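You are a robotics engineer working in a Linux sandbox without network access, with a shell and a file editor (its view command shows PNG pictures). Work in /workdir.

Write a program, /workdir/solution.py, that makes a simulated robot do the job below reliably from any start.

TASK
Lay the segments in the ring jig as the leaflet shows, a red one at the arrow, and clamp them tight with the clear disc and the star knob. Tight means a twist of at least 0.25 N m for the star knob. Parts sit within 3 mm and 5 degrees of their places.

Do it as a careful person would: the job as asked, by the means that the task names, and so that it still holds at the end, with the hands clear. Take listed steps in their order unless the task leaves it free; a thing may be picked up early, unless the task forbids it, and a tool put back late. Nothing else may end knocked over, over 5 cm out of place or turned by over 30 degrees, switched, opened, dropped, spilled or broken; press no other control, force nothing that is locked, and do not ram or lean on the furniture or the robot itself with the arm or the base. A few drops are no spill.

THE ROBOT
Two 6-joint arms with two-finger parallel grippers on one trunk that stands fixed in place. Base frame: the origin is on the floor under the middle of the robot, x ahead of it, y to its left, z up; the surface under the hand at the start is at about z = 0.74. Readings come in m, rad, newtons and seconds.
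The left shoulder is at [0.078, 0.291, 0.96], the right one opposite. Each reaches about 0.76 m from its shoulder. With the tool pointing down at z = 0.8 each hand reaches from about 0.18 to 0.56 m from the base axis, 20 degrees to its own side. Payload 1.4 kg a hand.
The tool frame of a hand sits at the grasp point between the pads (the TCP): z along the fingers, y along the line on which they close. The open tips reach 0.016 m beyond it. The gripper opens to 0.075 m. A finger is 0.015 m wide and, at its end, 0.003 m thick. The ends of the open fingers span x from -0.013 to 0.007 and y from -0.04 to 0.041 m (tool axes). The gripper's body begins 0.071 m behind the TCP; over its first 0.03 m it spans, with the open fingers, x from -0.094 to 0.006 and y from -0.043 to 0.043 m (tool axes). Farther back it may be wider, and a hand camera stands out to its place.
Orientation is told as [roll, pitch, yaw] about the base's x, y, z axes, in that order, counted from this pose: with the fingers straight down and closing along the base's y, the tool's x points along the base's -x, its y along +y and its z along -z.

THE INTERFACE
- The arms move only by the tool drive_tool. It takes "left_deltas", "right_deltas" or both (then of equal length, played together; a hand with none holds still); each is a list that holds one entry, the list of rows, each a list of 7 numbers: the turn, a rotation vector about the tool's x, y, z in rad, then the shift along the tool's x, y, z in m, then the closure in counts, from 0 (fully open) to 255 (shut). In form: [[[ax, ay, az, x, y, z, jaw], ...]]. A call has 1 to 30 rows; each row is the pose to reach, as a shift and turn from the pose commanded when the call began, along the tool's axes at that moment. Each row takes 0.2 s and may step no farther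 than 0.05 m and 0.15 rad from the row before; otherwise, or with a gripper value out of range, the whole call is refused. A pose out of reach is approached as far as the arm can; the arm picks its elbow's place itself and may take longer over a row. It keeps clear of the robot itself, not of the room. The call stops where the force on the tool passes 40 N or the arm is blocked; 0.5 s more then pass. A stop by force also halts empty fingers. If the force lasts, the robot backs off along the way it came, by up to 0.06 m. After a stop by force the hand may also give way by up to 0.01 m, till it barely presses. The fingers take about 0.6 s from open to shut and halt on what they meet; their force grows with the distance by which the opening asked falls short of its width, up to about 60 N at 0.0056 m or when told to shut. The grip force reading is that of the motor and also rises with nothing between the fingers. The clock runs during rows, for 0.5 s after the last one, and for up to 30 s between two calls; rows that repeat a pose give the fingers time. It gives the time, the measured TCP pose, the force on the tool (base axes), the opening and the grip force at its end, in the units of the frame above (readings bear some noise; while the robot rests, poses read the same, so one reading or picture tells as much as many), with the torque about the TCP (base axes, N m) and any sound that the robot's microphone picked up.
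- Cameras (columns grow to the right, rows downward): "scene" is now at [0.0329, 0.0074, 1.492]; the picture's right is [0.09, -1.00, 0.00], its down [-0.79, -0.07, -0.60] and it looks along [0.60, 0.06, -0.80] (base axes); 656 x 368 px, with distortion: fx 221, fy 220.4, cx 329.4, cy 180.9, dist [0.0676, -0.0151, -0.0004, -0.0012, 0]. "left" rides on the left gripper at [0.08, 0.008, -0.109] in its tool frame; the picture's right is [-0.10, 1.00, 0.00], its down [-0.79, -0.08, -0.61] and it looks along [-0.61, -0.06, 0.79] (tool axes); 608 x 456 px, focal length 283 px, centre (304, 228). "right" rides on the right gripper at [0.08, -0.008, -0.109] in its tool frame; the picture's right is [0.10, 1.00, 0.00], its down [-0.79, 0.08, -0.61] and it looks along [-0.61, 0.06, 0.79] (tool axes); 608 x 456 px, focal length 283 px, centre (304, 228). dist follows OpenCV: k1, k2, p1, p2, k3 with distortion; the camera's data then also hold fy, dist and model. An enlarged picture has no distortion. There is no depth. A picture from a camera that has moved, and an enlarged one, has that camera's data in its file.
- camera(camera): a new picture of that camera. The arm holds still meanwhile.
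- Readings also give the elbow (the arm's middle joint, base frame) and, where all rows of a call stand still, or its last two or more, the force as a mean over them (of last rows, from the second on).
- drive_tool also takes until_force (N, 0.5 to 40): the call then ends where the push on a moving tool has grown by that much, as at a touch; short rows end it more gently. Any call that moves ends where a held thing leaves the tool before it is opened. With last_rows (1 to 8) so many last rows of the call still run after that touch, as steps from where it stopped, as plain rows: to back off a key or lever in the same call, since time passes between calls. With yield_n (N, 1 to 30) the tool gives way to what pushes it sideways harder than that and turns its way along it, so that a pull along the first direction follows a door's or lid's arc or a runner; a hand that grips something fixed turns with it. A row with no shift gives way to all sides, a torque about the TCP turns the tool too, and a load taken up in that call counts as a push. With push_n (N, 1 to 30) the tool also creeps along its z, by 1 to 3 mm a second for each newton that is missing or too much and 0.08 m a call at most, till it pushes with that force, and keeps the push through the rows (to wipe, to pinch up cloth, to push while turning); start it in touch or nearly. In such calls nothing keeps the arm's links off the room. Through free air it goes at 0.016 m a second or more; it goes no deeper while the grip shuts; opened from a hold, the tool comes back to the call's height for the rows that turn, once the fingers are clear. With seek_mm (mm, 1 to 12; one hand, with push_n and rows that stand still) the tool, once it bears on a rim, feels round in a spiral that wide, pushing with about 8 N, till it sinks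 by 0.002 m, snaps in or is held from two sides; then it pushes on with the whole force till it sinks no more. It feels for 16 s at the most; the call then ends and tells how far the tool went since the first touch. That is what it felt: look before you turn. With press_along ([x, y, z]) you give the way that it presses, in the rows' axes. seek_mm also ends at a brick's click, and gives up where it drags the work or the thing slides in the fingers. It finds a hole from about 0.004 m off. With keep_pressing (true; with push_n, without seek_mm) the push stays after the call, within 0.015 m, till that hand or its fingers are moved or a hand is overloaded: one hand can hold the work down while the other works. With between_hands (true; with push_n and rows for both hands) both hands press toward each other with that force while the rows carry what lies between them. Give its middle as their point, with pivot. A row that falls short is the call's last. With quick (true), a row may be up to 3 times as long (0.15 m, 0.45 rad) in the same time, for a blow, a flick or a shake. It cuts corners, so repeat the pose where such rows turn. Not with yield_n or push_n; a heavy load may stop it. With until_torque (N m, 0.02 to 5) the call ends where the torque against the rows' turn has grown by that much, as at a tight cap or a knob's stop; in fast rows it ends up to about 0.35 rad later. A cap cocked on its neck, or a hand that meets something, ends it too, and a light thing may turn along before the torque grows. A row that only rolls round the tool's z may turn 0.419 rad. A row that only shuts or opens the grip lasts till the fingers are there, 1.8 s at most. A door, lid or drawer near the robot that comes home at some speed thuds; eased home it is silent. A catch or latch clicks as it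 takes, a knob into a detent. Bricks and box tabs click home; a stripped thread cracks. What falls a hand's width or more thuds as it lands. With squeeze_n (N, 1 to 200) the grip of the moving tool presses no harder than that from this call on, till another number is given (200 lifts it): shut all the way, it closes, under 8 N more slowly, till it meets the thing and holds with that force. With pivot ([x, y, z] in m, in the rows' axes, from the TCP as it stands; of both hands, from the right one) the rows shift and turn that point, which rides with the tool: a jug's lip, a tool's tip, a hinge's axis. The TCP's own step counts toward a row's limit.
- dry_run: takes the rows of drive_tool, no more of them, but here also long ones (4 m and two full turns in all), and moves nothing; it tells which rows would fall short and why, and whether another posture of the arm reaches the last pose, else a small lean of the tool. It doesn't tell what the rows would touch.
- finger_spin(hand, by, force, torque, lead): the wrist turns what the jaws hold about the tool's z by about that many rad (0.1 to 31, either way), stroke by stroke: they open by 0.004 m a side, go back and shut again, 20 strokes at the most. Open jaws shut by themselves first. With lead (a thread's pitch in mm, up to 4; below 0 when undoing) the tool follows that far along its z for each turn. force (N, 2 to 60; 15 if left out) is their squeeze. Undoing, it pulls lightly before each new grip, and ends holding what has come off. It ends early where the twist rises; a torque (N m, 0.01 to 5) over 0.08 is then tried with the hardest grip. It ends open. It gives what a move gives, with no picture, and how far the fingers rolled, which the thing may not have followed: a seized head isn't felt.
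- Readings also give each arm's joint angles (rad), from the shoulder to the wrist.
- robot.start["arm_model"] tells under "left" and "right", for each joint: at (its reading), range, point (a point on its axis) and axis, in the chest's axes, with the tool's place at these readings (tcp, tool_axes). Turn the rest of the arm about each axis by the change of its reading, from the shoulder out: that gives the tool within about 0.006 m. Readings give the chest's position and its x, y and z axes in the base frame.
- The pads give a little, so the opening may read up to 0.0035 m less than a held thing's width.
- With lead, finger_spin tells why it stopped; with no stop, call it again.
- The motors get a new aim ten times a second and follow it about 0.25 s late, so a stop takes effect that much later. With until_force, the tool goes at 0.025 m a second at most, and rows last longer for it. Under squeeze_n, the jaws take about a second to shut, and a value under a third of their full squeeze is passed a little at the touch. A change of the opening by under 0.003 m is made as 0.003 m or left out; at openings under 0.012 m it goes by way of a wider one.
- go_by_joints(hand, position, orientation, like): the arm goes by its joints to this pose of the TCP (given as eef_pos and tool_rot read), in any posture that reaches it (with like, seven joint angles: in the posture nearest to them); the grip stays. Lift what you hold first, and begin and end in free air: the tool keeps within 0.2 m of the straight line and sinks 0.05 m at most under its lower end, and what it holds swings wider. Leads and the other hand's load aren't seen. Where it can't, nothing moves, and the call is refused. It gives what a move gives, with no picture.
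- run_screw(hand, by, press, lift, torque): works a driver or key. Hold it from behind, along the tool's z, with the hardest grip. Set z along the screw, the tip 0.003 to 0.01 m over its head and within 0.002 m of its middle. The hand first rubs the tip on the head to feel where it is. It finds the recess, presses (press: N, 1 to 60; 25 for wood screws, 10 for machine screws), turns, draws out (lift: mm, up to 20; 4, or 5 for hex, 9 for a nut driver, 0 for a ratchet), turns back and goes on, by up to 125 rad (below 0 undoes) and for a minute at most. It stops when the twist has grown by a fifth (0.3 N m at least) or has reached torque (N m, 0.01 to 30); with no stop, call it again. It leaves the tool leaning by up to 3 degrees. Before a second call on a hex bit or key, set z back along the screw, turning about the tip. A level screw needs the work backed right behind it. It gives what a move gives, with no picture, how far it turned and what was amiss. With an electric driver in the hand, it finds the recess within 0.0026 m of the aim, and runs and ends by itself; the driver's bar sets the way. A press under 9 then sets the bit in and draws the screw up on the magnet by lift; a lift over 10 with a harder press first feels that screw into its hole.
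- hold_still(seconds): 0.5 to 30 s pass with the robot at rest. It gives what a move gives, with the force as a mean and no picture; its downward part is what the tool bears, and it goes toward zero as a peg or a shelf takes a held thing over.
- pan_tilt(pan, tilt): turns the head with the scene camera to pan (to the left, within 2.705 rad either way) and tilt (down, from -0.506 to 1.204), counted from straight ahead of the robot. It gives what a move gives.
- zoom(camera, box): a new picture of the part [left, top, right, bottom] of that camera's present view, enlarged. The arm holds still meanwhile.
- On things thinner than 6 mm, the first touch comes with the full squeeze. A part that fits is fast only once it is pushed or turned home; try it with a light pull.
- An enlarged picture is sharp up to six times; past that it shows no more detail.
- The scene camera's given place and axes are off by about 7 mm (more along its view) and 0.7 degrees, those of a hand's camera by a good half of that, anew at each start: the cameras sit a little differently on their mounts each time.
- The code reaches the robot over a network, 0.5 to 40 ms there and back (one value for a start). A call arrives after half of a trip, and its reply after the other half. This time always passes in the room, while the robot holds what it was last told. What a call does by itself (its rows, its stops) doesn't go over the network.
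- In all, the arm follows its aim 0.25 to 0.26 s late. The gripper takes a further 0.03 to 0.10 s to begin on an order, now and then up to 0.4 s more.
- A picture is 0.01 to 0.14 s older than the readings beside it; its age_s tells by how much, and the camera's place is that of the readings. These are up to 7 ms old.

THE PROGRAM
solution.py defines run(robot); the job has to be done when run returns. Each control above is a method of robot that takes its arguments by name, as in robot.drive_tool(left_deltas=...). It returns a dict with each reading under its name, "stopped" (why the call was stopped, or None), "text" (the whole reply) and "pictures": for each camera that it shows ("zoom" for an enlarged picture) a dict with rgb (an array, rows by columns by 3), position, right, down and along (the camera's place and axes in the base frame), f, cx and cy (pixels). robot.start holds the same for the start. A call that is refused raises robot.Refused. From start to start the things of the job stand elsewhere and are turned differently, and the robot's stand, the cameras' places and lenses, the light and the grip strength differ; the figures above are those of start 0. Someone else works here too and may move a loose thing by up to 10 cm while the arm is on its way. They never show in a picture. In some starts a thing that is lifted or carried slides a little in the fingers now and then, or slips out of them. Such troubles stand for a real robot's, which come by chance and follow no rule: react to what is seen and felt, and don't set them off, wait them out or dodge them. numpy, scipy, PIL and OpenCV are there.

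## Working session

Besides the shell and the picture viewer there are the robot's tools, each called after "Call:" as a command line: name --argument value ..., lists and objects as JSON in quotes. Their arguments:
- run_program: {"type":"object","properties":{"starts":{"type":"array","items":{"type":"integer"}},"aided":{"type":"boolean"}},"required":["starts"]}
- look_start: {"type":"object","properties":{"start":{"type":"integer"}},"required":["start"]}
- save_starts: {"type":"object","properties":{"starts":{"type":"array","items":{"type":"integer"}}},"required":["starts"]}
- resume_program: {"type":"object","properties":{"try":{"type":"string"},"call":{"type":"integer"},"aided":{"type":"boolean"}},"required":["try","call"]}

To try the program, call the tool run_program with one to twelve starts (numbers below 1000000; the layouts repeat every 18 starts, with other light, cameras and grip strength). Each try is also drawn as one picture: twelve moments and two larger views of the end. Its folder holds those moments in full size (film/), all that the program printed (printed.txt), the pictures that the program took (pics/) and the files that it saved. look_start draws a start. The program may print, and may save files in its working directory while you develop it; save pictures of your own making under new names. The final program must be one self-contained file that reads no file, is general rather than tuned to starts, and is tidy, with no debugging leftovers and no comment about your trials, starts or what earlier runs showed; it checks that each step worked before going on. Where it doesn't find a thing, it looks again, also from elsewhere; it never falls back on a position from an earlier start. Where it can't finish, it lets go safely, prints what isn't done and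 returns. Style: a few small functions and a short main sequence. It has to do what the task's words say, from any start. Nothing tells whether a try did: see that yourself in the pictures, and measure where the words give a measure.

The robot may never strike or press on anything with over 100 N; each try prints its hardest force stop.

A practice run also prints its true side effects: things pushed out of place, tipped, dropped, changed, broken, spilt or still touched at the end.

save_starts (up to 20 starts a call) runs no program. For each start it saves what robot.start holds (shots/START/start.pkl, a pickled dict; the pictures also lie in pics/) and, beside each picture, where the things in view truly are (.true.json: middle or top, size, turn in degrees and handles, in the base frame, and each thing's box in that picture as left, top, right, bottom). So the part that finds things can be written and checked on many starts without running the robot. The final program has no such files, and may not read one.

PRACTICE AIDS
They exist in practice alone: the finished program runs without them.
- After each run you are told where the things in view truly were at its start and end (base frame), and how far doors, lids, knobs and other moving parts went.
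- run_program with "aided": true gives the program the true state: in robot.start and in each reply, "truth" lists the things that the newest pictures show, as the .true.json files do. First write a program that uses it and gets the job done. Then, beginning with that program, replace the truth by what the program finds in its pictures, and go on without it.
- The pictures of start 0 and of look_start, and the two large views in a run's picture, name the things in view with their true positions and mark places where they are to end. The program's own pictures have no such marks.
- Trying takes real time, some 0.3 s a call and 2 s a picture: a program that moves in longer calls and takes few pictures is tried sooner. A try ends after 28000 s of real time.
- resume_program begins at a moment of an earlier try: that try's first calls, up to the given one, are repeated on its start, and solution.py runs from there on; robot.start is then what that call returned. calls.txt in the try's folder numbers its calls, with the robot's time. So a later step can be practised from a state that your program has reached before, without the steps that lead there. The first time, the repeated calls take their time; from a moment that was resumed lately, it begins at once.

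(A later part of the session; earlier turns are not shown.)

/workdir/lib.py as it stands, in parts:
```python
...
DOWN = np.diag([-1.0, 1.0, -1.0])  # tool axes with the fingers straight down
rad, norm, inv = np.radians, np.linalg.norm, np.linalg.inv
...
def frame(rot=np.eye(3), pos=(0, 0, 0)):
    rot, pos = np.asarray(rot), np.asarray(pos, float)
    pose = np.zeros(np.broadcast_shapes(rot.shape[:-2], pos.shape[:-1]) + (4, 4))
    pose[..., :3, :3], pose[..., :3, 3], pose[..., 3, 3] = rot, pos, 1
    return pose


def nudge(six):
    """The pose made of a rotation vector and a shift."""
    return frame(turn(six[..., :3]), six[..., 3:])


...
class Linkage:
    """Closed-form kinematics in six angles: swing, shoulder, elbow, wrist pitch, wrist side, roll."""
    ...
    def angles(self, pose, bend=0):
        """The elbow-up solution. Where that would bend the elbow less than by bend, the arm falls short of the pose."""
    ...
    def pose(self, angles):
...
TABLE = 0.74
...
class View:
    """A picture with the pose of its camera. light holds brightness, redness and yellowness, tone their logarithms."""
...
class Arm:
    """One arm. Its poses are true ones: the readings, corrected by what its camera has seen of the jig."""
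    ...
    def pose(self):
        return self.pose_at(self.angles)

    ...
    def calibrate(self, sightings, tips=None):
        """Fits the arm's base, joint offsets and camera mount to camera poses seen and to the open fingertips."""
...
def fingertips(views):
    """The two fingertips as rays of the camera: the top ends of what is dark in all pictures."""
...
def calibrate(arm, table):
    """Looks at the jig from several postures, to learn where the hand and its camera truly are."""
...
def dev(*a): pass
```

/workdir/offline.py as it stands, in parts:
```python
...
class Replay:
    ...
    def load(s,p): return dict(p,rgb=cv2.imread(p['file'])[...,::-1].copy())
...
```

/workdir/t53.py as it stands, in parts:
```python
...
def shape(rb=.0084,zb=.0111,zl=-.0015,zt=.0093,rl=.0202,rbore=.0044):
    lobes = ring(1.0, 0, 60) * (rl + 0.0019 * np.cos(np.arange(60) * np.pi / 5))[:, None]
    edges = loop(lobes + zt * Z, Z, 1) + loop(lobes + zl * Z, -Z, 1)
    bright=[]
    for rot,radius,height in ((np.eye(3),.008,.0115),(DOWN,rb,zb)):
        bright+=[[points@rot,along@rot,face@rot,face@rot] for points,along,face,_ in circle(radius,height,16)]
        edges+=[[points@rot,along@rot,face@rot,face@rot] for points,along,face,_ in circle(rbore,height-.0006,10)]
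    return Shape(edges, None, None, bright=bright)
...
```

```bash
cd /workdir && cat t69.py && cat src/a_geom.py && cat dev_tail.txt
```

```text
from lib import *
import pickle
np.set_printoptions(precision=3, suppress=True, linewidth=200)
R=pickle.load(open('armdata.pkl','rb'))
F={}
for (run,k),d in R.items():
    out=d['out']
    if len(out)<25: continue
    link=Linkage.__new__(Linkage); link.__dict__.update(d['link'])
    mot=np.array([o[1] for o in out]); true=np.array([o[2] for o in out])@inv(d['a']['mount']); old=np.array([o[3] for o in out])
    w=np.array([1 if o[0]=='take' else .4 for o in out])[:,None]
    scale=np.r_[.002,.002,.012,.05,.05,.01,[.03]*3,[.1]*3]
    P=frame(pos=link.foot*[1,1,0]+TABLE*Z)
    def pose(x): return P@nudge(x[:6])@inv(P)@link.pose(mot+x[6:])
    def miss(x):
        t=inv(true)@pose(x); return np.r_[x/scale,(w*rotvec(t[:,:3,:3])/.008).ravel(),(w*t[:,:3,3]/.002).ravel()]
    x=least_squares(miss,np.zeros(12),x_scale=scale).x
    e=norm((pose(x)-true)[:,:3,3],axis=1); e0=norm((old-true)[:,:3,3],axis=1)
    F[run,k]=x
    if not any(r!=run and kk==k and R[r,kk]['lay']==d['lay'] for r,kk in F) or d['lay']==2:
        print(f"{d['lay']:2d} {run[4:]:9s}{'LR'[k]} n{len(out):3d} b",(x[3:6]*1e3).round(0),'off',x[6:],f'rms {np.sqrt((e**2).mean())*1e3:.1f} max {e.max()*1e3:.0f} | old {np.sqrt((e0**2).mean())*1e3:.1f} {e0.max()*1e3:.0f}')
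pickle.dump(F,open('armfits.pkl','wb'))
"""Lays the wood segments in the ring jig and clamps them with the clear disc and the star knob.

The scene camera finds the jig and the parts, and each arm first learns from the jig where its hand truly is.
From then on the job goes in steps: survey the table, take the part that is due, and lay it by the hand's camera
or else set it down for a better grasp. Each survey checks the step before it. Last, the knob is screwed tight.
Poses are 4 x 4 matrices in the base frame; most helpers also take whole stacks of them."""
import collections
import contextlib
import copy
import itertools

import cv2
import numpy as np
from scipy.ndimage import binary_closing, binary_fill_holes, binary_opening
from scipy.optimize import least_squares
from scipy.spatial import ConvexHull
from scipy.spatial.transform import Rotation

# ---------------------------------------------------------------- poses

X, Y, Z = np.eye(3)
DOWN = np.diag([-1.0, 1.0, -1.0])  # tool axes with the fingers straight down
rad, norm, inv = np.radians, np.linalg.norm, np.linalg.inv


def turn(vector):
    """The rotation matrix of a rotation vector."""
    vector = np.array(vector, float)
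    return Rotation.from_rotvec(vector.reshape(-1, 3)).as_matrix().reshape(vector.shape + (3,))


def about(axis, angle):
    return turn(np.multiply.outer(angle, axis))


def rotvec(rot):
    return Rotation.from_matrix(rot.reshape(-1, 3, 3)).as_rotvec().reshape(rot.shape[:-1])


def frame(rot=np.eye(3), pos=(0, 0, 0)):
    rot, pos = np.asarray(rot), np.asarray(pos, float)
    pose = np.zeros(np.broadcast_shapes(rot.shape[:-2], pos.shape[:-1]) + (4, 4))
    pose[..., :3, :3], pose[..., :3, 3], pose[..., 3, 3] = rot, pos, 1
    return pose


def nudge(six):
    """The pose made of a rotation vector and a shift."""
    return frame(turn(six[..., :3]), six[..., 3:])


def shifted(pose, by):
    return frame(pos=by) @ pose


def backed(tools, distance):
    """Tool poses drawn back from a grasp: as nearly upward as the pads allow."""
    closing = tools[..., :3, 1]
    return shifted(tools, distance * unit(Z - closing * closing[..., 2:]))


def apply(pose, points):
    return points @ np.swapaxes(pose[..., :3, :3], -1, -2) + pose[..., None, :3, 3]


def yaw_of(pose):
    return np.arctan2(pose[..., 1, 0], pose[..., 0, 0])


def unit(v):
    return v / np.maximum(norm(v, axis=-1, keepdims=True), 1e-12)


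def swing_onto(start, end):
    """The smallest turn that takes one direction onto another."""
    axis = np.cross(start, end)
    return turn(unit(axis) * np.arctan2(norm(axis, axis=-1), (start * end).sum(-1))[..., None])


def combinations(*choices):
    """All combinations of these values, as one array for each choice."""
    return np.array(list(itertools.product(*choices)), float).T


class Linkage:
    """Closed-form kinematics in six angles: swing, shoulder, elbow, wrist pitch, wrist side, roll."""

    def __init__(self, model, chest):
        used = [0, 1, 3, 4, 5, 6]
        point, axis = np.array(model['point'])[used] + chest, unit(np.array(model['axis'])[used])
        tool = frame(Rotation.from_matrix(np.transpose(model['tool_axes'])).as_matrix(), np.add(model['tcp'], chest))
        wrist = point[5] + axis[5] * ((point[4] - point[5]) @ axis[5])
        self.foot = np.r_[point[0, :2], point[1, 2]]
        self.jut = norm(point[1] - self.foot)
        self.links = norm(np.diff([*point[1:4], wrist], axis=0), axis=1)
        self.wrist = apply(inv(tool), wrist[None])[0]
        sense = np.sign([axis[0, 2], 1, 1, 1, axis[4] @ np.cross(axis[3], tool[:3, 2]), axis[5] @ tool[:3, 2]])
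        spans = np.array(model['range'])[used] - np.array(model['at'])[used, None]
        self.low, self.high = np.sort(self.angles(tool)[:, None] + sense[:, None] * spans, axis=1).T

    def angles(self, pose, bend=0):
        """The elbow-up solution. Where that would bend the elbow less than by bend, the arm falls short of the pose."""
        rot = pose[..., :3, :3]
        wrist = rot @ self.wrist + pose[..., :3, 3] - self.foot
        swing = np.arctan2(wrist[..., 1], wrist[..., 0])
        rot = about(Z, -swing) @ rot
        pitch = np.arctan2(rot[..., 0, 2], rot[..., 2, 2]) % (2 * np.pi)
        side = -np.arcsin(np.clip(rot[..., 1, 2], -1, 1))
        roll = np.arctan2(rot[..., 1, 0], rot[..., 1, 1])
        upper, fore, neck = self.links
        out = np.hypot(wrist[..., 0], wrist[..., 1]) - self.jut - neck * np.sin(pitch)
        up = wrist[..., 2] - neck * np.cos(pitch)
        elbow = np.arccos(np.clip((out ** 2 + up ** 2 - upper ** 2 - fore ** 2) / (2 * upper * fore), -1, np.cos(bend)))
        shoulder = np.arctan2(out, up) - np.arctan2(fore * np.sin(elbow), upper + fore * np.cos(elbow))
        return np.stack([swing, shoulder, elbow, pitch - shoulder - elbow, side, roll], -1)

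    def pose(self, angles):
        pitches = np.cumsum(angles[..., 1:4], -1)
        swing = about(Z, angles[..., 0])
        wrist = np.multiply.outer(self.jut + np.sin(pitches) @ self.links, X) \
            + np.multiply.outer(np.cos(pitches) @ self.links, Z)
        rot = swing @ about(Y, pitches[..., 2]) @ about(X, angles[..., 4]) @ about(Z, angles[..., 5])
        return frame(rot, self.foot + (swing @ wrist[..., None])[..., 0] - rot @ self.wrist)


# ---- dev harness
import pickle, traceback, base64, zlib
STEPS = 60
KEEP = True
STATE = None
_dev = {'n': 0}
class Logged:
    def __init__(s, robot):
        s._r = robot; s.start = robot.start; s.Refused = robot.Refused; s.calls = 0; s.last = robot.start; s.truth = None; s.t = 0
    def __getattr__(s, name):
        f = getattr(s._r, name)
        def g(**k):
            if name == 'drive_tool' and _dev.get('slip') is not None:
                key = [x for x in k if 'deltas' in x][0]; rows = k[key][0]
                if rows[0][6] < 255: _dev['slip'] = None
                elif len(rows) > _dev['slip']:
                    n = _dev['slip']; _dev['slip'] = None
                    f(**{key: [rows[:n] + [r[:6] + [_dev['jaw']] for r in rows[n:n + 2]]]}); s.calls += 2
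                    r = f(**{key: [[[0] * 6 + [_dev['jaw']]] * 2]})
                    print(f"[{s.calls} {s.t:.0f}s] FORCED row {n}/{len(rows)} at {np.round(r[key[:-7] + '_eef_pos'], 3)}", file=_dev['file'], flush=True)
                    _dev['arm'].opening = OPEN * (1 - _dev['jaw'] / 255)
                    return dict(r, stopped='the held thing left the tool')
                else: _dev['slip'] -= len(rows)
            s.calls += 1; r = f(**k); s.last = r; s.t = r.get('t', s.t)
            if r.get('truth'): s.truth = r['truth']
            if r.get('stopped') or 'sound' in str(list(r)): print(f"[{s.calls} {s.t:.0f}s] REPLY {name} {r.get('stopped')} {[(k, r[k]) for k in r if 'sound' in k]}", file=_dev['file'], flush=True)
            return r
        return g
def dev_state(arms, table):
    plain = lambda o: {k: (v.kind, v.pose) if isinstance(v, Part) else [(p.kind, p.pose) for p in v] if k == 'loose' else vars(v) if k == 'link' else dict(v, rgb=v['rgb'].shape) if k == 'picture' else v
                       for k, v in vars(o).items() if k not in ('robot', 'reply', 'fixed', 'open_table')}
    _dev['states'][_dev['robot'].calls] = pickle.loads(pickle.dumps([plain(o) for o in (*arms, table)]))
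    print(f"[{_dev['robot'].calls} {_dev['robot'].t:.0f}s] state", file=_dev['file'], flush=True)
    _dev['slip'] = None
    if len(_dev["states"]) > STEPS: raise KeyError('STEPS')
def dev_resume(robot, arms):
    if STATE is None:
        return arms, None
    states = pickle.loads(zlib.decompress(base64.b64decode(STATE)))
    robot.calls, state = states[min(states, key=lambda t: abs(t - robot.start['t']))]
    out = []
    for cls, d in zip((Arm, Arm, Table), state):
        o = cls.__new__(cls); o.__dict__.update(d); o.robot = robot; o.picture = dict(d['picture'], rgb=np.zeros(d['picture']['rgb'], np.uint8))
        for k in ('held', 'topmost'):
            if d.get(k): setattr(o, k, Part(*d[k]))
        if cls is Arm: o.link = Linkage.__new__(Linkage); o.link.__dict__.update(d['link'])
        else: o.loose = [Part(*p) for p in d['loose']]; o.tight = d.get('tight', False)
        out.append(o)
    return out[:2], out[2]
def dev(tag, arm, text, view=None, *marks):
    r = _dev['robot']; name = ''
    if view is not None:
        _dev['n'] += 1; name = f"d{_dev['n']:03d}_{tag}.jpg"
        im = cv2.resize(view.rgb[..., ::-1], None, fx=1.5, fy=1.5, interpolation=cv2.INTER_CUBIC)
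        for shape, poses in marks:
            for p in np.reshape(poses, (-1, 4, 4)):
                seen = find_edges(view, shape, p[None], 2.5)[4]
                for u in view.pixels(apply(p, shape.points))[seen[0] > 0]:
                    cv2.circle(im, tuple((((u + .5) * 1.5 - .5) * 8).astype(int).tolist()), 10, (0, 255, 0), -1, cv2.LINE_AA, 3)
        cv2.putText(im, f'{name} {text}', (3, 16), 0, .55, (255, 0, 255), 1)
        cv2.imwrite(name, im, [cv2.IMWRITE_JPEG_QUALITY, 85])
        if KEEP: _dev['views'].append(dict(name=name, rgb=cv2.imencode('.png', view.rgb)[1], f=view.f, middle=view.middle, pose=view.pose, hidden=np.packbits(view.hidden), marks=[m[1] for m in marks], tool=arm.pose if arm else None, width=arm.width if arm else None, mount=arm.mount if arm else None, truth=r.truth))
    print(f"[{r.calls} {r.t:.0f}s] {tag} {arm.side[0] if arm else ''} {text} {name}", file=_dev['file'], flush=True)
FORCE = None
_take = take
def take(*a):
    arm = _dev['arm'] = _take(*a); kind = arm.held.kind
    if FORCE:
        n = _dev.setdefault('taken', collections.Counter()); n[kind] += 1
        rng = np.random.default_rng(int(abs(arm.pose[0, 3]) * 1e9) + _dev['robot'].calls)
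        if rng.random() < (FORCE[0] if kind not in SEATED else FORCE[1] * (n[kind] <= FORCE[2])):
            _dev['slip'] = int(rng.integers(0, 34)); _dev['jaw'] = 40 if kind in SEATED else 80
    return arm
_run = run
def run(robot):
    if STATE is not None:
        Arm.__init__ = lambda *a: None
    np.set_printoptions(suppress=True, linewidth=200)
    _dev.update(robot=Logged(robot), file=open('dev.txt', 'w'), views=[], states={})
    try:
        _run(_dev['robot'])
    except Exception:
        print(traceback.format_exc()[-900:])
    pickle.dump({'LOG': LOG, 'views': _dev['views'], 'states': _dev['states']}, open('dev.pkl', 'wb'))
```

```bash
cd /workdir && python3 t69.py && cat t64.py t67.py | head -80
```

```text
 0 start54  R n 50 b [14. -4.  2.] off [ 0.017 -0.     0.014 -0.035  0.025  0.056] rms 2.3 max 11 | old 2.4 11
 1 start37  R n 56 b [3. 7. 2.] off [ 0.013 -0.     0.011  0.027  0.03  -0.015] rms 1.3 max 2 | old 2.2 5
 2 start38  R n 54 b [ 50.  -5. -10.] off [ 0.003 -0.004 -0.003  0.195 -0.04  -0.036] rms 3.7 max 7 | old 5.0 10
 2 start56  L n 28 b [3. 8. 2.] off [ 0.007  0.009 -0.005  0.03  -0.009  0.054] rms 2.4 max 4 | old 2.3 4
 2 start56  R n 54 b [41.  1. -8.] off [ 0.007  0.009 -0.01   0.189 -0.04  -0.027] rms 2.3 max 5 | old 3.4 9
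 2 start110 R n 58 b [ 43. -13.  -8.] off [-0.004 -0.004  0.008  0.183 -0.042 -0.038] rms 2.4 max 5 | old 3.8 7
 3 start21  R n 74 b [15. -8.  3.] off [-0.003  0.007  0.002  0.004 -0.017 -0.022] rms 1.1 max 3 | old 1.8 5
 4 start40  R n 80 b [17. -0.  3.] off [-0.003  0.004  0.006  0.013 -0.028 -0.035] rms 1.0 max 2 | old 1.6 6
 5 start41  L n 33 b [-2. 12.  5.] off [ 0.014  0.011  0.007  0.023  0.01  -0.002] rms 2.0 max 3 | old 1.5 2
 5 start41  R n 41 b [-12.  10.   2.] off [ 0.002  0.001  0.    -0.026 -0.023 -0.03 ] rms 0.9 max 2 | old 1.1 3
 6 start42  R n 65 b [-0. -1.  3.] off [ 0.001  0.002  0.01  -0.035 -0.009 -0.008] rms 1.7 max 7 | old 1.8 9
 7 start61  L n 30 b [-14.  13.  -0.] off [ 0.005  0.007 -0.019 -0.045  0.027 -0.03 ] rms 2.0 max 4 | old 1.7 4
 7 start61  R n 44 b [-5. 10.  9.] off [ 0.002  0.016  0.013 -0.051  0.016 -0.075] rms 1.7 max 6 | old 1.8 6
 8 start44  L n 31 b [13. -3. -2.] off [-0.008  0.016 -0.02   0.076 -0.042  0.045] rms 3.0 max 5 | old 3.8 9
 8 start44  R n 48 b [-2. -1.  2.] off [ 0.008  0.003  0.004 -0.028  0.024 -0.013] rms 1.2 max 2 | old 1.3 2
 9 start45  L n 48 b [13. -7. -2.] off [ 0.013  0.002 -0.003  0.072  0.045 -0.025] rms 1.3 max 2 | old 1.7 5
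 9 start45  R n 32 b [  7. -12.   2.] off [0.005 0.002 0.005 0.031 0.022 0.032] rms 1.3 max 3 | old 1.5 3
10 start28  L n 38 b [-3. 11.  4.] off [ 0.007  0.01  -0.004 -0.024  0.022  0.015] rms 1.8 max 4 | old 1.7 3
10 start28  R n 32 b [ 8. 12.  1.] off [ 0.015  0.001 -0.     0.022  0.053 -0.002] rms 1.0 max 2 | old 1.3 4
11 start29  L n 41 b [-9.  0.  4.] off [-0.005  0.001  0.008 -0.033 -0.015 -0.025] rms 1.0 max 2 | old 1.7 4
11 start29  R n 30 b [-6.  1. -2.] off [ 0.004 -0.005  0.002 -0.001  0.021 -0.048] rms 1.2 max 3 | old 1.3 2
12 start48  R n 67 b [ 7. -3.  1.] off [-0.004  0.004 -0.001 -0.017 -0.025 -0.01 ] rms 1.3 max 2 | old 1.9 6
13 start49  R n 67 b [  3. -14.   0.] off [ 0.011 -0.     0.004  0.044  0.031 -0.017] rms 1.8 max 10 | old 2.5 11
14 start32  R n 66 b [17. 10.  3.] off [ 0.02   0.005  0.008  0.013  0.041 -0.039] rms 1.0 max 2 | old 1.8 6
15 start51  R n 46 b [-4. 12.  4.] off [-0.001  0.002  0.014 -0.018  0.005 -0.014] rms 1.0 max 2 | old 1.2 3
16 start52  R n 60 b [-14.  -0.   1.] off [-0.017 -0.    -0.003 -0.042  0.003  0.064] rms 1.0 max 2 | old 1.3 3
17 start53  L n 30 b [16. -1.  2.] off [-0.     0.008 -0.006  0.013  0.027 -0.04 ] rms 1.7 max 4 | old 1.7 3
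17 start53  R n 56 b [17. -4.  1.] off [-0.003 -0.004  0.013  0.022  0.017 -0.037] rms 1.0 max 2 | old 1.8 6
from lib import *
import pickle, sys
np.set_printoptions(precision=3, suppress=True, linewidth=200)
def mk(v):
    w=View(dict(rgb=cv2.imdecode(v['rgb'],1),f=v['f'],cx=0,cy=0),v['pose']); w.middle=v['middle']
    w.hidden=np.unpackbits(v['hidden'])[:w.rgb.shape[0]*w.rgb.shape[1]].reshape(w.rgb.shape[:2]); return w
run=sys.argv[1]
d=pickle.load(open(f'runs/{run}/dev.pkl','rb'))
sts=d['states']; st=sts[min(sts)]
a=st[1]; T=st[2]
link=Linkage.__new__(Linkage); link.__dict__.update(a['link'])
print('offsets',a['offsets'],'base',a['base'][:3,3],rotvec(a['base'][:3,:3]),'mount',rotvec((inv(a['told_mount'])@a['mount'])[:3,:3]),(inv(a['told_mount'])@a['mount'])[:3,3])
parts=sts[sorted(sts)[1]][2]['loose']
for v in d['views']:
    if 'take' not in v['name']: continue
    w=mk(v); seen0=v['marks'][0]
    k,p=min(parts,key=lambda q:norm((q[1]-seen0)[:3,3]))
    span=np.arange(-8,9)*0.005
    seen,score=best_fit(w,SEGMENT,around(p,span,span),8,FREE)
    ang=link.angles(inv(a['base'])@v['tool'])
    print(v['name'],f'{score:.2f}','off',((seen-p)[:3,3]*1e3).round(1),np.degrees(rotvec(seen[:3,:3]@p[:3,:3].T)).round(1),'model angles',ang,'pitch',ang[1:4].sum().round(2))
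from lib import *
import pickle, sys, re
np.set_printoptions(precision=3, suppress=True, linewidth=200)
def data(run, k=1):
    d=pickle.load(open(f'runs/{run}/dev.pkl','rb')); sts=d['states']; st=sts[min(sts)]; a=st[k]; jig=st[2]['jig']
    link=Linkage.__new__(Linkage); link.__dict__.update(a['link'])
    lines={l.split()[-1]:l for l in open(f'runs/{run}/dev.txt') if l.strip().endswith('.jpg')}
    out=[]
    for v in d['views']:
        l=lines[v['name']].split()
        if l[2] not in('jig','take') or l[3]!='lr'[k] or float(l[4])<0.6: continue
        seen=v['marks'][0]
        if l[2]=='jig': cam=jig@inv(seen)@v['pose']
        else:
            t=float(l[1][:-2]); later=[s for s in sorted(sts) if s>t]
            if not later: continue
            # parts as surveyed before this take
            off=np.array(re.findall(r'-?\d+\.\d*',lines[v['name']].split('off')[1].split(']')[0]),float)/1e3
            rot=np.eye(3) if face_down(SEGMENT,seen) is None else face_down(SEGMENT,seen)[:3,:3]@seen[:3,:3].T
            if abs(seen[2,3]-0.77)>0.03: continue
            cam=frame(rot@seen[:3,:3],seen[:3,3]-off)@inv(seen)@v['pose']
        mot=link.angles(inv(a['base'])@v['tool'])-a['offsets']
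        out.append((l[2],mot,cam,v['tool']))
    return link,a,out,st
if __name__=='__main__':
  for run in sys.argv[1:]:
    link,a,out,st=data(run)
    print(run,'left base',st[0]['base'][:3,3],'right base',a['base'][:3,3],rotvec(a['base'][:3,:3]),'jig',st[2]['jig'][:2,3])
    last=None
    for kind,mot,cam,tool in sorted(out,key=lambda o:o[1][0]):
        if last is not None and abs(mot-last).max()<0.2: continue
        last=mot; true=cam@inv(a['mount']); read=link.pose(mot); sw=about(Z,-mot[0])
        print(kind[0],mot.round(2),'pitch %.2f'%mot[1:4].sum(),'dpos(rad,tan,z)',(sw@(true-read)[:3,3]*1e3).round(0),'drot',sw@rotvec(true[:3,:3]@read[:3,:3].T),'resid',((true-tool)[:3,3]*1e3).round(0))
```

```bash
cd /workdir && cat > t70.py <<'E'
from lib import *
import pickle
np.set_printoptions(precision=3, suppress=True, linewidth=200)
R=pickle.load(open('armdata.pkl','rb')); F=pickle.load(open('armfits.pkl','rb'))
for name,pos in (('start',[0.3,0.13,0.98]),('mid',[0.42,0.15,0.8]),('near',[0.3,0.29,0.8]),('own',[0.4,0.29,0.85])):
    E=[]
    for (run,k),x in F.items():
        d=R[run,k]; link=Linkage.__new__(Linkage); link.__dict__.update(d['link'])
        P=frame(pos=link.foot*[1,1,0]+TABLE*Z)
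        q=link.angles(frame(DOWN,np.array(pos)*[1,1-2*k,1]))
        e=(P@nudge(x[:6])@inv(P)@link.pose(q+x[6:])-link.pose(q))[:3,3]
        E.append(np.r_[e*1e3,d['lay']==2 and k==1])
    E=np.array(E); print(name,len(E),'mean',E[:,:3].mean(0),'sd',E[:,:3].std(0),'max',abs(E[:,:3]).max(0),'lay2',E[E[:,3]>0,:3].mean(0))
E
python3 t70.py; ls runs | tail -30; cat offline.py | head -60
```

```text
start 53 mean [ 1.741 -1.415  0.737] sd [ 8.182 10.341  1.637] max [24.667 31.783  6.66 ] lay2 [  3.488 -23.158   3.787]
mid 53 mean [ 1.101 -0.699  1.   ] sd [7.742 9.594 1.074] max [20.298 24.839  4.636] lay2 [  1.322 -15.393   4.042]
near 53 mean [ 0.809 -0.372  1.512] sd [7.819 8.127 1.326] max [17.921 18.382  4.339] lay2 [ 1.049 -1.546  4.078]
own 53 mean [1.08  0.228 1.331] sd [7.938 8.43  1.048] max [18.927 20.511  4.634] lay2 [ 0.955 -0.871  4.132]
034_start108
034_start109
034_start110
034_start111
035_start110
036_start110
037_start110
038_start110
039_start110
040_start110
041_start110
042_start110
042_start200
042_start201
042_start202
042_start203
042_start204
042_start205
042_start206
042_start207
042_start208
042_start209
042_start210
043_start110
043_start204
044_start110
044_start204
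044_start210
045_start110
046_start110
from lib import *
import pickle
wrap=lambda a:(a+np.pi)%(2*np.pi)-np.pi
class FakeRobot:
    def __init__(s,d): s.d=d; s.whole=View(d['whole'],camera_pose(d['whole'])); s.n=0
    def pan_tilt(s,**k): pass
    def camera(s,**k): return {'pictures':{'scene':s.d['whole']}}
    def zoom(s,camera,box):
        s.n+=1
        p=s.whole.ground(np.reshape(box,(2,2)).mean(0),TABLE+.02)
        if (box[2]-box[0])/s.whole.f>.8: return {'pictures':{'zoom':s.d['wide']}}
        def off(t):
            v=View(t,camera_pose(t)); return (abs(v.pixels(p)-[328,184])-[328,184]).max()
        return {'pictures':{'zoom':min(s.d['tiles'],key=off)}}
def draw(v,poses,shape=SEGMENT,k=2,im=None,col=(0,255,0)):
    if im is None: im=cv2.resize(v.rgb[...,::-1],None,fx=k,fy=k,interpolation=cv2.INTER_CUBIC)
    for p in np.reshape(poses,(-1,4,4)):
        _,_,_,_,seen=find_edges(v,shape,p[None],2.5)
        for u in v.pixels(apply(p,shape.points))[seen[0]>0]: cv2.circle(im,tuple((((u+.5)*k-.5)*8).astype(int).tolist()),8,col,-1,cv2.LINE_AA,3)
    return im
def crop(v,pose,shape=SEGMENT,r=45,k=2,text=''):
    im=draw(v,pose,shape,k); u=v.pixels(pose[:3,3])*k
    c=cv2.getRectSubPix(im,(2*r*k,2*r*k),tuple(u.tolist())); cv2.putText(c,text,(3,14),0,.5,(255,0,255),1); return c
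import json,glob
class Replay:
    """serves the scene zooms of a run by nearest view"""
    def __init__(s,run):
        s.run=run; s.all=[]
        for f in sorted(glob.glob(f'runs/{run}/pics/*.json')):
            if 'true' in f: continue
            p=json.load(open(f))
            if p['position'][2]>1.3: p['n']=int(f.split('/')[-1].split('_')[0]); p['file']=f.replace('json','png'); p['kind']=f[-9:-5]; s.all.append(p)
        s.whole=[p for p in s.all if p['kind']!='zoom'][-1]; s.since=0
    def load(s,p): return dict(p,rgb=cv2.imread(p['file'])[...,::-1].copy())
    def pan_tilt(s,**k): pass
    def camera(s,**k): return {'pictures':{'scene':s.load(s.whole)}}
    def zoom(s,camera,box):
        w=View(s.load(s.whole),camera_pose(s.whole)); p=w.ground(np.reshape(box,(2,2)).mean(0),TABLE+.02); f=w.f*656/(box[2]-box[0])
        def off(t):
            l=(p-t['position'])@camera_pose(t)[:3,:3]
            return norm(l[:2]/l[2]*t['f']+[t['cx']-328,t['cy']-184])+1000*abs(np.log(t['f']/f))+(0 if s.since<=t['n']<s.since+12 else 300)
        return {'pictures':{'zoom':s.load(min((t for t in s.all if t['kind']=='zoom'),key=off))}}
```

```bash
cd /workdir && cat t68.py | head -30; cat > t71.py <<'E'
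from lib import *
import pickle
np.set_printoptions(precision=3, suppress=True, linewidth=200)
def mk(v):
    w=View(dict(rgb=cv2.imdecode(v['rgb'],1),f=v['f'],cx=0,cy=0),v['pose']); w.middle=v['middle']
    w.hidden=np.unpackbits(v['hidden'])[:w.rgb.shape[0]*w.rgb.shape[1]].reshape(w.rgb.shape[:2]); return w
R=pickle.load(open('armdata.pkl','rb')); C={}
for run in sorted({r for r,k in R}):
    d=pickle.load(open(f'runs/{run}/dev.pkl','rb')); st=d['states'][min(d['states'])]; jig=st[2]['jig']
    lines={l.split()[-1]:l.split() for l in open(f'runs/{run}/dev.txt') if l.strip().endswith('.jpg')}
    for k in (0,1):
        if (run,k) not in R: continue
        vs=[v for v in d['views'] if lines[v['name']][2]=='cal' and lines[v['name']][3]=='lr'[k]]
        if len(vs)!=8: continue
        a=Arm.__new__(Arm); a.link=Linkage.__new__(Linkage); a.link.__dict__.update(st[k]['link'])
        a.told_mount=a.mount=st[k]['told_mount']; a.base=np.eye(4); a.offsets=np.zeros(6); S=[]
        for v in vs:
            ang=a.link.angles(inv(a.base)@v['tool'])-a.offsets
            if float(lines[v['name']][4])>0.35:
                S.append((ang,jig@inv(v['marks'][0])@v['pose'])); a.calibrate(S)
        tips=fingertips([mk(v) for v in vs]); a.calibrate(S,tips)
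        ok=abs(a.offsets-st[k]['offsets']).max()
        print(run,k,len(S),f'{ok:.4f}',[lines[v['name']][4] for v in vs])
        C[run,k]=dict(S=S,tips=tips,told=a.told_mount,jig=jig,ok=ok)
pickle.dump(C,open('caldata.pkl','wb'))
E
python3 t71.py
```

```text
from t67 import *
import glob
runs={}
for f in sorted(glob.glob('runs/02[678]_start*')+glob.glob('runs/033_start*')+glob.glob('runs/044_start*')):
    runs.setdefault(int(f.split('start')[1])%18,[]).append(f[5:])
R={}
for lay in sorted(runs):
    for run in runs[lay]:
        for k in (0,1):
            try: link,a,out,st=data(run,k)
            except Exception as e: print(run,e); continue
            R[run,k]=dict(lay=lay,link=vars(link),a={x:a[x] for x in('base','offsets','mount','told_mount')},out=out)
pickle.dump(R,open('armdata.pkl','wb'))
026_start21 0 8 0.0000 ['0.56', '0.61', '0.56', '0.59', '0.58', '0.58', '0.59', '0.60']
026_start21 1 8 0.0000 ['0.66', '0.66', '0.72', '0.65', '0.70', '0.68', '0.67', '0.67']
026_start28 0 8 0.0000 ['0.61', '0.58', '0.59', '0.60', '0.59', '0.63', '0.60', '0.62']
026_start28 1 8 0.0000 ['0.60', '0.60', '0.65', '0.60', '0.61', '0.58', '0.62', '0.62']
026_start29 0 8 0.0000 ['0.57', '0.59', '0.58', '0.61', '0.61', '0.57', '0.59', '0.56']
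026_start29 1 8 0.0000 ['0.67', '0.61', '0.61', '0.61', '0.64', '0.61', '0.60', '0.59']
026_start32 0 8 0.0000 ['0.65', '0.61', '0.63', '0.62', '0.60', '0.62', '0.64', '0.64']
026_start32 1 8 0.0000 ['0.59', '0.62', '0.59', '0.60', '0.62', '0.59', '0.59', '0.63']
027_start37 0 8 0.0000 ['0.67', '0.61', '0.63', '0.62', '0.65', '0.64', '0.66', '0.68']
027_start37 1 8 0.0000 ['0.53', '0.43', '0.45', '0.53', '0.48', '0.45', '0.53', '0.55']
027_start38 0 8 0.0000 ['0.59', '0.56', '0.55', '0.59', '0.59', '0.58', '0.59', '0.63']
027_start38 1 8 0.0000 ['0.56', '0.58', '0.57', '0.66', '0.59', '0.58', '0.61', '0.61']
027_start40 0 8 0.0000 ['0.67', '0.61', '0.65', '0.62', '0.64', '0.64', '0.66', '0.65']
027_start40 1 8 0.0000 ['0.57', '0.57', '0.52', '0.58', '0.56', '0.60', '0.58', '0.61']
027_start41 0 8 0.0000 ['0.65', '0.63', '0.59', '0.65', '0.62', '0.66', '0.63', '0.65']
027_start41 1 8 0.0000 ['0.57', '0.50', '0.55', '0.53', '0.62', '0.53', '0.55', '0.58']
027_start42 0 8 0.0000 ['0.64', '0.57', '0.63', '0.58', '0.60', '0.60', '0.60', '0.61']
027_start42 1 8 0.0000 ['0.59', '0.60', '0.60', '0.56', '0.67', '0.60', '0.60', '0.60']
027_start44 0 7 0.0000 ['0.37', '0.60', '0.60', '0.62', '0.18', '0.57', '0.63', '0.67']
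027_start44 1 8 0.0000 ['0.63', '0.61', '0.57', '0.65', '0.59', '0.60', '0.63', '0.62']
027_start45 0 8 0.0000 ['0.61', '0.55', '0.59', '0.63', '0.63', '0.63', '0.62', '0.62']
027_start45 1 8 0.0000 ['0.62', '0.57', '0.66', '0.61', '0.57', '0.59', '0.62', '0.59']
027_start48 0 8 0.0000 ['0.60', '0.60', '0.55', '0.57', '0.57', '0.58', '0.59', '0.59']
027_start48 1 8 0.0000 ['0.53', '0.57', '0.51', '0.53', '0.59', '0.56', '0.57', '0.54']
027_start49 0 8 0.0000 ['0.62', '0.67', '0.61', '0.67', '0.65', '0.65', '0.66', '0.66']
027_start49 1 8 0.0000 ['0.54', '0.54', '0.57', '0.59', '0.56', '0.55', '0.56', '0.57']
027_start51 0 8 0.0000 ['0.65', '0.63', '0.63', '0.65', '0.64', '0.68', '0.66', '0.68']
027_start51 1 8 0.0000 ['0.65', '0.64', '0.68', '0.62', '0.69', '0.62', '0.66', '0.65']
027_start52 0 8 0.0000 ['0.55', '0.47', '0.48', '0.53', '0.54', '0.53', '0.54', '0.57']
027_start52 1 8 0.0000 ['0.65', '0.64', '0.59', '0.68', '0.62', '0.65', '0.66', '0.66']
027_start53 0 8 0.0000 ['0.65', '0.65', '0.64', '0.68', '0.65', '0.64', '0.64', '0.67']
027_start53 1 8 0.0000 ['0.44', '0.59', '0.51', '0.57', '0.56', '0.55', '0.64', '0.51']
028_start54 0 8 0.0000 ['0.64', '0.63', '0.62', '0.64', '0.61', '0.61', '0.62', '0.68']
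028_start54 1 8 0.0000 ['0.64', '0.65', '0.62', '0.64', '0.64', '0.68', '0.66', '0.67']
028_start55 0 8 0.0000 ['0.68', '0.62', '0.67', '0.64', '0.64', '0.66', '0.68', '0.68']
028_start55 1 8 0.0000 ['0.57', '0.60', '0.54', '0.56', '0.60', '0.61', '0.60', '0.57']
028_start56 0 8 0.0000 ['0.61', '0.59', '0.58', '0.61', '0.60', '0.64', '0.60', '0.64']
028_start56 1 6 0.0000 ['0.32', '0.24', '0.65', '0.62', '0.62', '0.60', '0.61', '0.63']
028_start57 0 8 0.0000 ['0.59', '0.62', '0.59', '0.63', '0.61', '0.59', '0.59', '0.61']
028_start57 1 8 0.0000 ['0.61', '0.62', '0.65', '0.61', '0.65', '0.63', '0.62', '0.61']
028_start60 0 8 0.0000 ['0.71', '0.64', '0.71', '0.65', '0.67', '0.68', '0.68', '0.70']
028_start60 1 8 0.0000 ['0.65', '0.63', '0.59', '0.58', '0.69', '0.62', '0.65', '0.64']
028_start61 0 8 0.0000 ['0.55', '0.53', '0.54', '0.55', '0.53', '0.58', '0.55', '0.58']
028_start61 1 8 0.0000 ['0.56', '0.56', '0.63', '0.57', '0.59', '0.55', '0.59', '0.60']
028_start64 0 8 0.0000 ['0.60', '0.59', '0.59', '0.58', '0.59', '0.63', '0.60', '0.63']
028_start64 1 8 0.0000 ['0.62', '0.63', '0.68', '0.62', '0.65', '0.65', '0.61', '0.65']
028_start65 0 8 0.0000 ['0.65', '0.69', '0.69', '0.66', '0.69', '0.68', '0.67', '0.69']
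028_start65 1 8 0.0000 ['0.64', '0.68', '0.67', '0.67', '0.64', '0.67', '0.67', '0.65']
028_start66 0 8 0.0000 ['0.70', '0.63', '0.65', '0.63', '0.68', '0.67', '0.68', '0.68']
028_start66 1 8 0.0000 ['0.56', '0.56', '0.53', '0.55', '0.59', '0.53', '0.54', '0.60']
028_start68 0 8 0.0000 ['0.62', '0.56', '0.60', '0.58', '0.58', '0.60', '0.60', '0.61']
028_start68 1 8 0.0000 ['0.60', '0.55', '0.53', '0.55', '0.49', '0.61', '0.58', '0.56']
028_start69 0 8 0.0000 ['0.63', '0.58', '0.56', '0.65', '0.62', '0.61', '0.63', '0.65']
028_start69 1 8 0.0000 ['0.54', '0.51', '0.44', '0.51', '0.56', '0.52', '0.52', '0.52']
028_start71 0 8 0.0000 ['0.64', '0.62', '0.61', '0.63', '0.60', '0.60', '0.61', '0.66']
028_start71 1 8 0.0000 ['0.57', '0.55', '0.57', '0.54', '0.58', '0.52', '0.58', '0.58']
033_start72 0 8 0.0000 ['0.62', '0.58', '0.59', '0.62', '0.59', '0.59', '0.60', '0.64']
033_start72 1 8 0.0000 ['0.68', '0.65', '0.70', '0.62', '0.64', '0.65', '0.68', '0.67']
033_start73 0 8 0.0000 ['0.68', '0.63', '0.66', '0.65', '0.65', '0.67', '0.66', '0.69']
033_start73 1 8 0.0000 ['0.60', '0.63', '0.61', '0.64', '0.60', '0.65', '0.61', '0.64']
033_start75 0 8 0.0000 ['0.60', '0.64', '0.59', '0.63', '0.61', '0.62', '0.62', '0.64']
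033_start75 1 8 0.0000 ['0.62', '0.67', '0.64', '0.60', '0.69', '0.66', '0.62', '0.65']
033_start77 0 8 0.0000 ['0.62', '0.58', '0.56', '0.61', '0.60', '0.59', '0.60', '0.63']
033_start77 1 8 0.0000 ['0.68', '0.69', '0.68', '0.72', '0.68', '0.68', '0.72', '0.69']
033_start78 0 8 0.0000 ['0.59', '0.65', '0.59', '0.64', '0.64', '0.60', '0.62', '0.65']
033_start78 1 8 0.0000 ['0.50', '0.55', '0.48', '0.56', '0.54', '0.56', '0.52', '0.53']
033_start80 0 8 0.0000 ['0.39', '0.57', '0.61', '0.64', '0.63', '0.64', '0.64', '0.69']
033_start80 1 8 0.0000 ['0.64', '0.63', '0.67', '0.61', '0.59', '0.61', '0.65', '0.65']
033_start82 0 8 0.0000 ['0.67', '0.61', '0.59', '0.67', '0.69', '0.70', '0.70', '0.68']
033_start82 1 8 0.0000 ['0.63', '0.64', '0.67', '0.65', '0.62', '0.63', '0.67', '0.67']
033_start83 0 8 0.0000 ['0.57', '0.60', '0.67', '0.56', '0.63', '0.63', '0.63', '0.64']
033_start83 1 8 0.0000 ['0.66', '0.65', '0.64', '0.65', '0.62', '0.62', '0.68', '0.63']
033_start84 0 8 0.0000 ['0.64', '0.62', '0.64', '0.62', '0.62', '0.63', '0.65', '0.65']
033_start84 1 8 0.0000 ['0.54', '0.54', '0.55', '0.51', '0.57', '0.53', '0.56', '0.54']
033_start86 0 8 0.0000 ['0.68', '0.64', '0.67', '0.64', '0.65', '0.65', '0.68', '0.68']
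033_start86 1 8 0.0000 ['0.64', '0.65', '0.64', '0.63', '0.65', '0.65', '0.66', '0.66']
033_start87 0 8 0.0000 ['0.61', '0.57', '0.57', '0.61', '0.61', '0.60', '0.60', '0.63']
033_start87 1 8 0.0000 ['0.62', '0.65', '0.60', '0.65', '0.63', '0.63', '0.67', '0.65']
033_start89 0 8 0.0000 ['0.67', '0.66', '0.64', '0.70', '0.66', '0.65', '0.66', '0.70']
033_start89 1 8 0.0000 ['0.64', '0.64', '0.64', '0.66', '0.63', '0.64', '0.68', '0.64']
044_start110 0 8 0.0000 ['0.63', '0.58', '0.56', '0.62', '0.61', '0.61', '0.61', '0.65']
044_start110 1 6 0.0000 ['0.15', '0.24', '0.67', '0.61', '0.61', '0.64', '0.66', '0.66']
044_start204 0 8 0.0000 ['0.59', '0.53', '0.58', '0.53', '0.56', '0.56', '0.56', '0.57']
044_start204 1 8 0.0000 ['0.60', '0.61', '0.59', '0.67', '0.61', '0.65', '0.59', '0.61']
044_start210 0 8 0.0000 ['0.66', '0.67', '0.64', '0.66', '0.64', '0.66', '0.65', '0.67']
044_start210 1 8 0.0000 ['0.54', '0.58', '0.52', '0.57', '0.58', '0.58', '0.59', '0.57']
```

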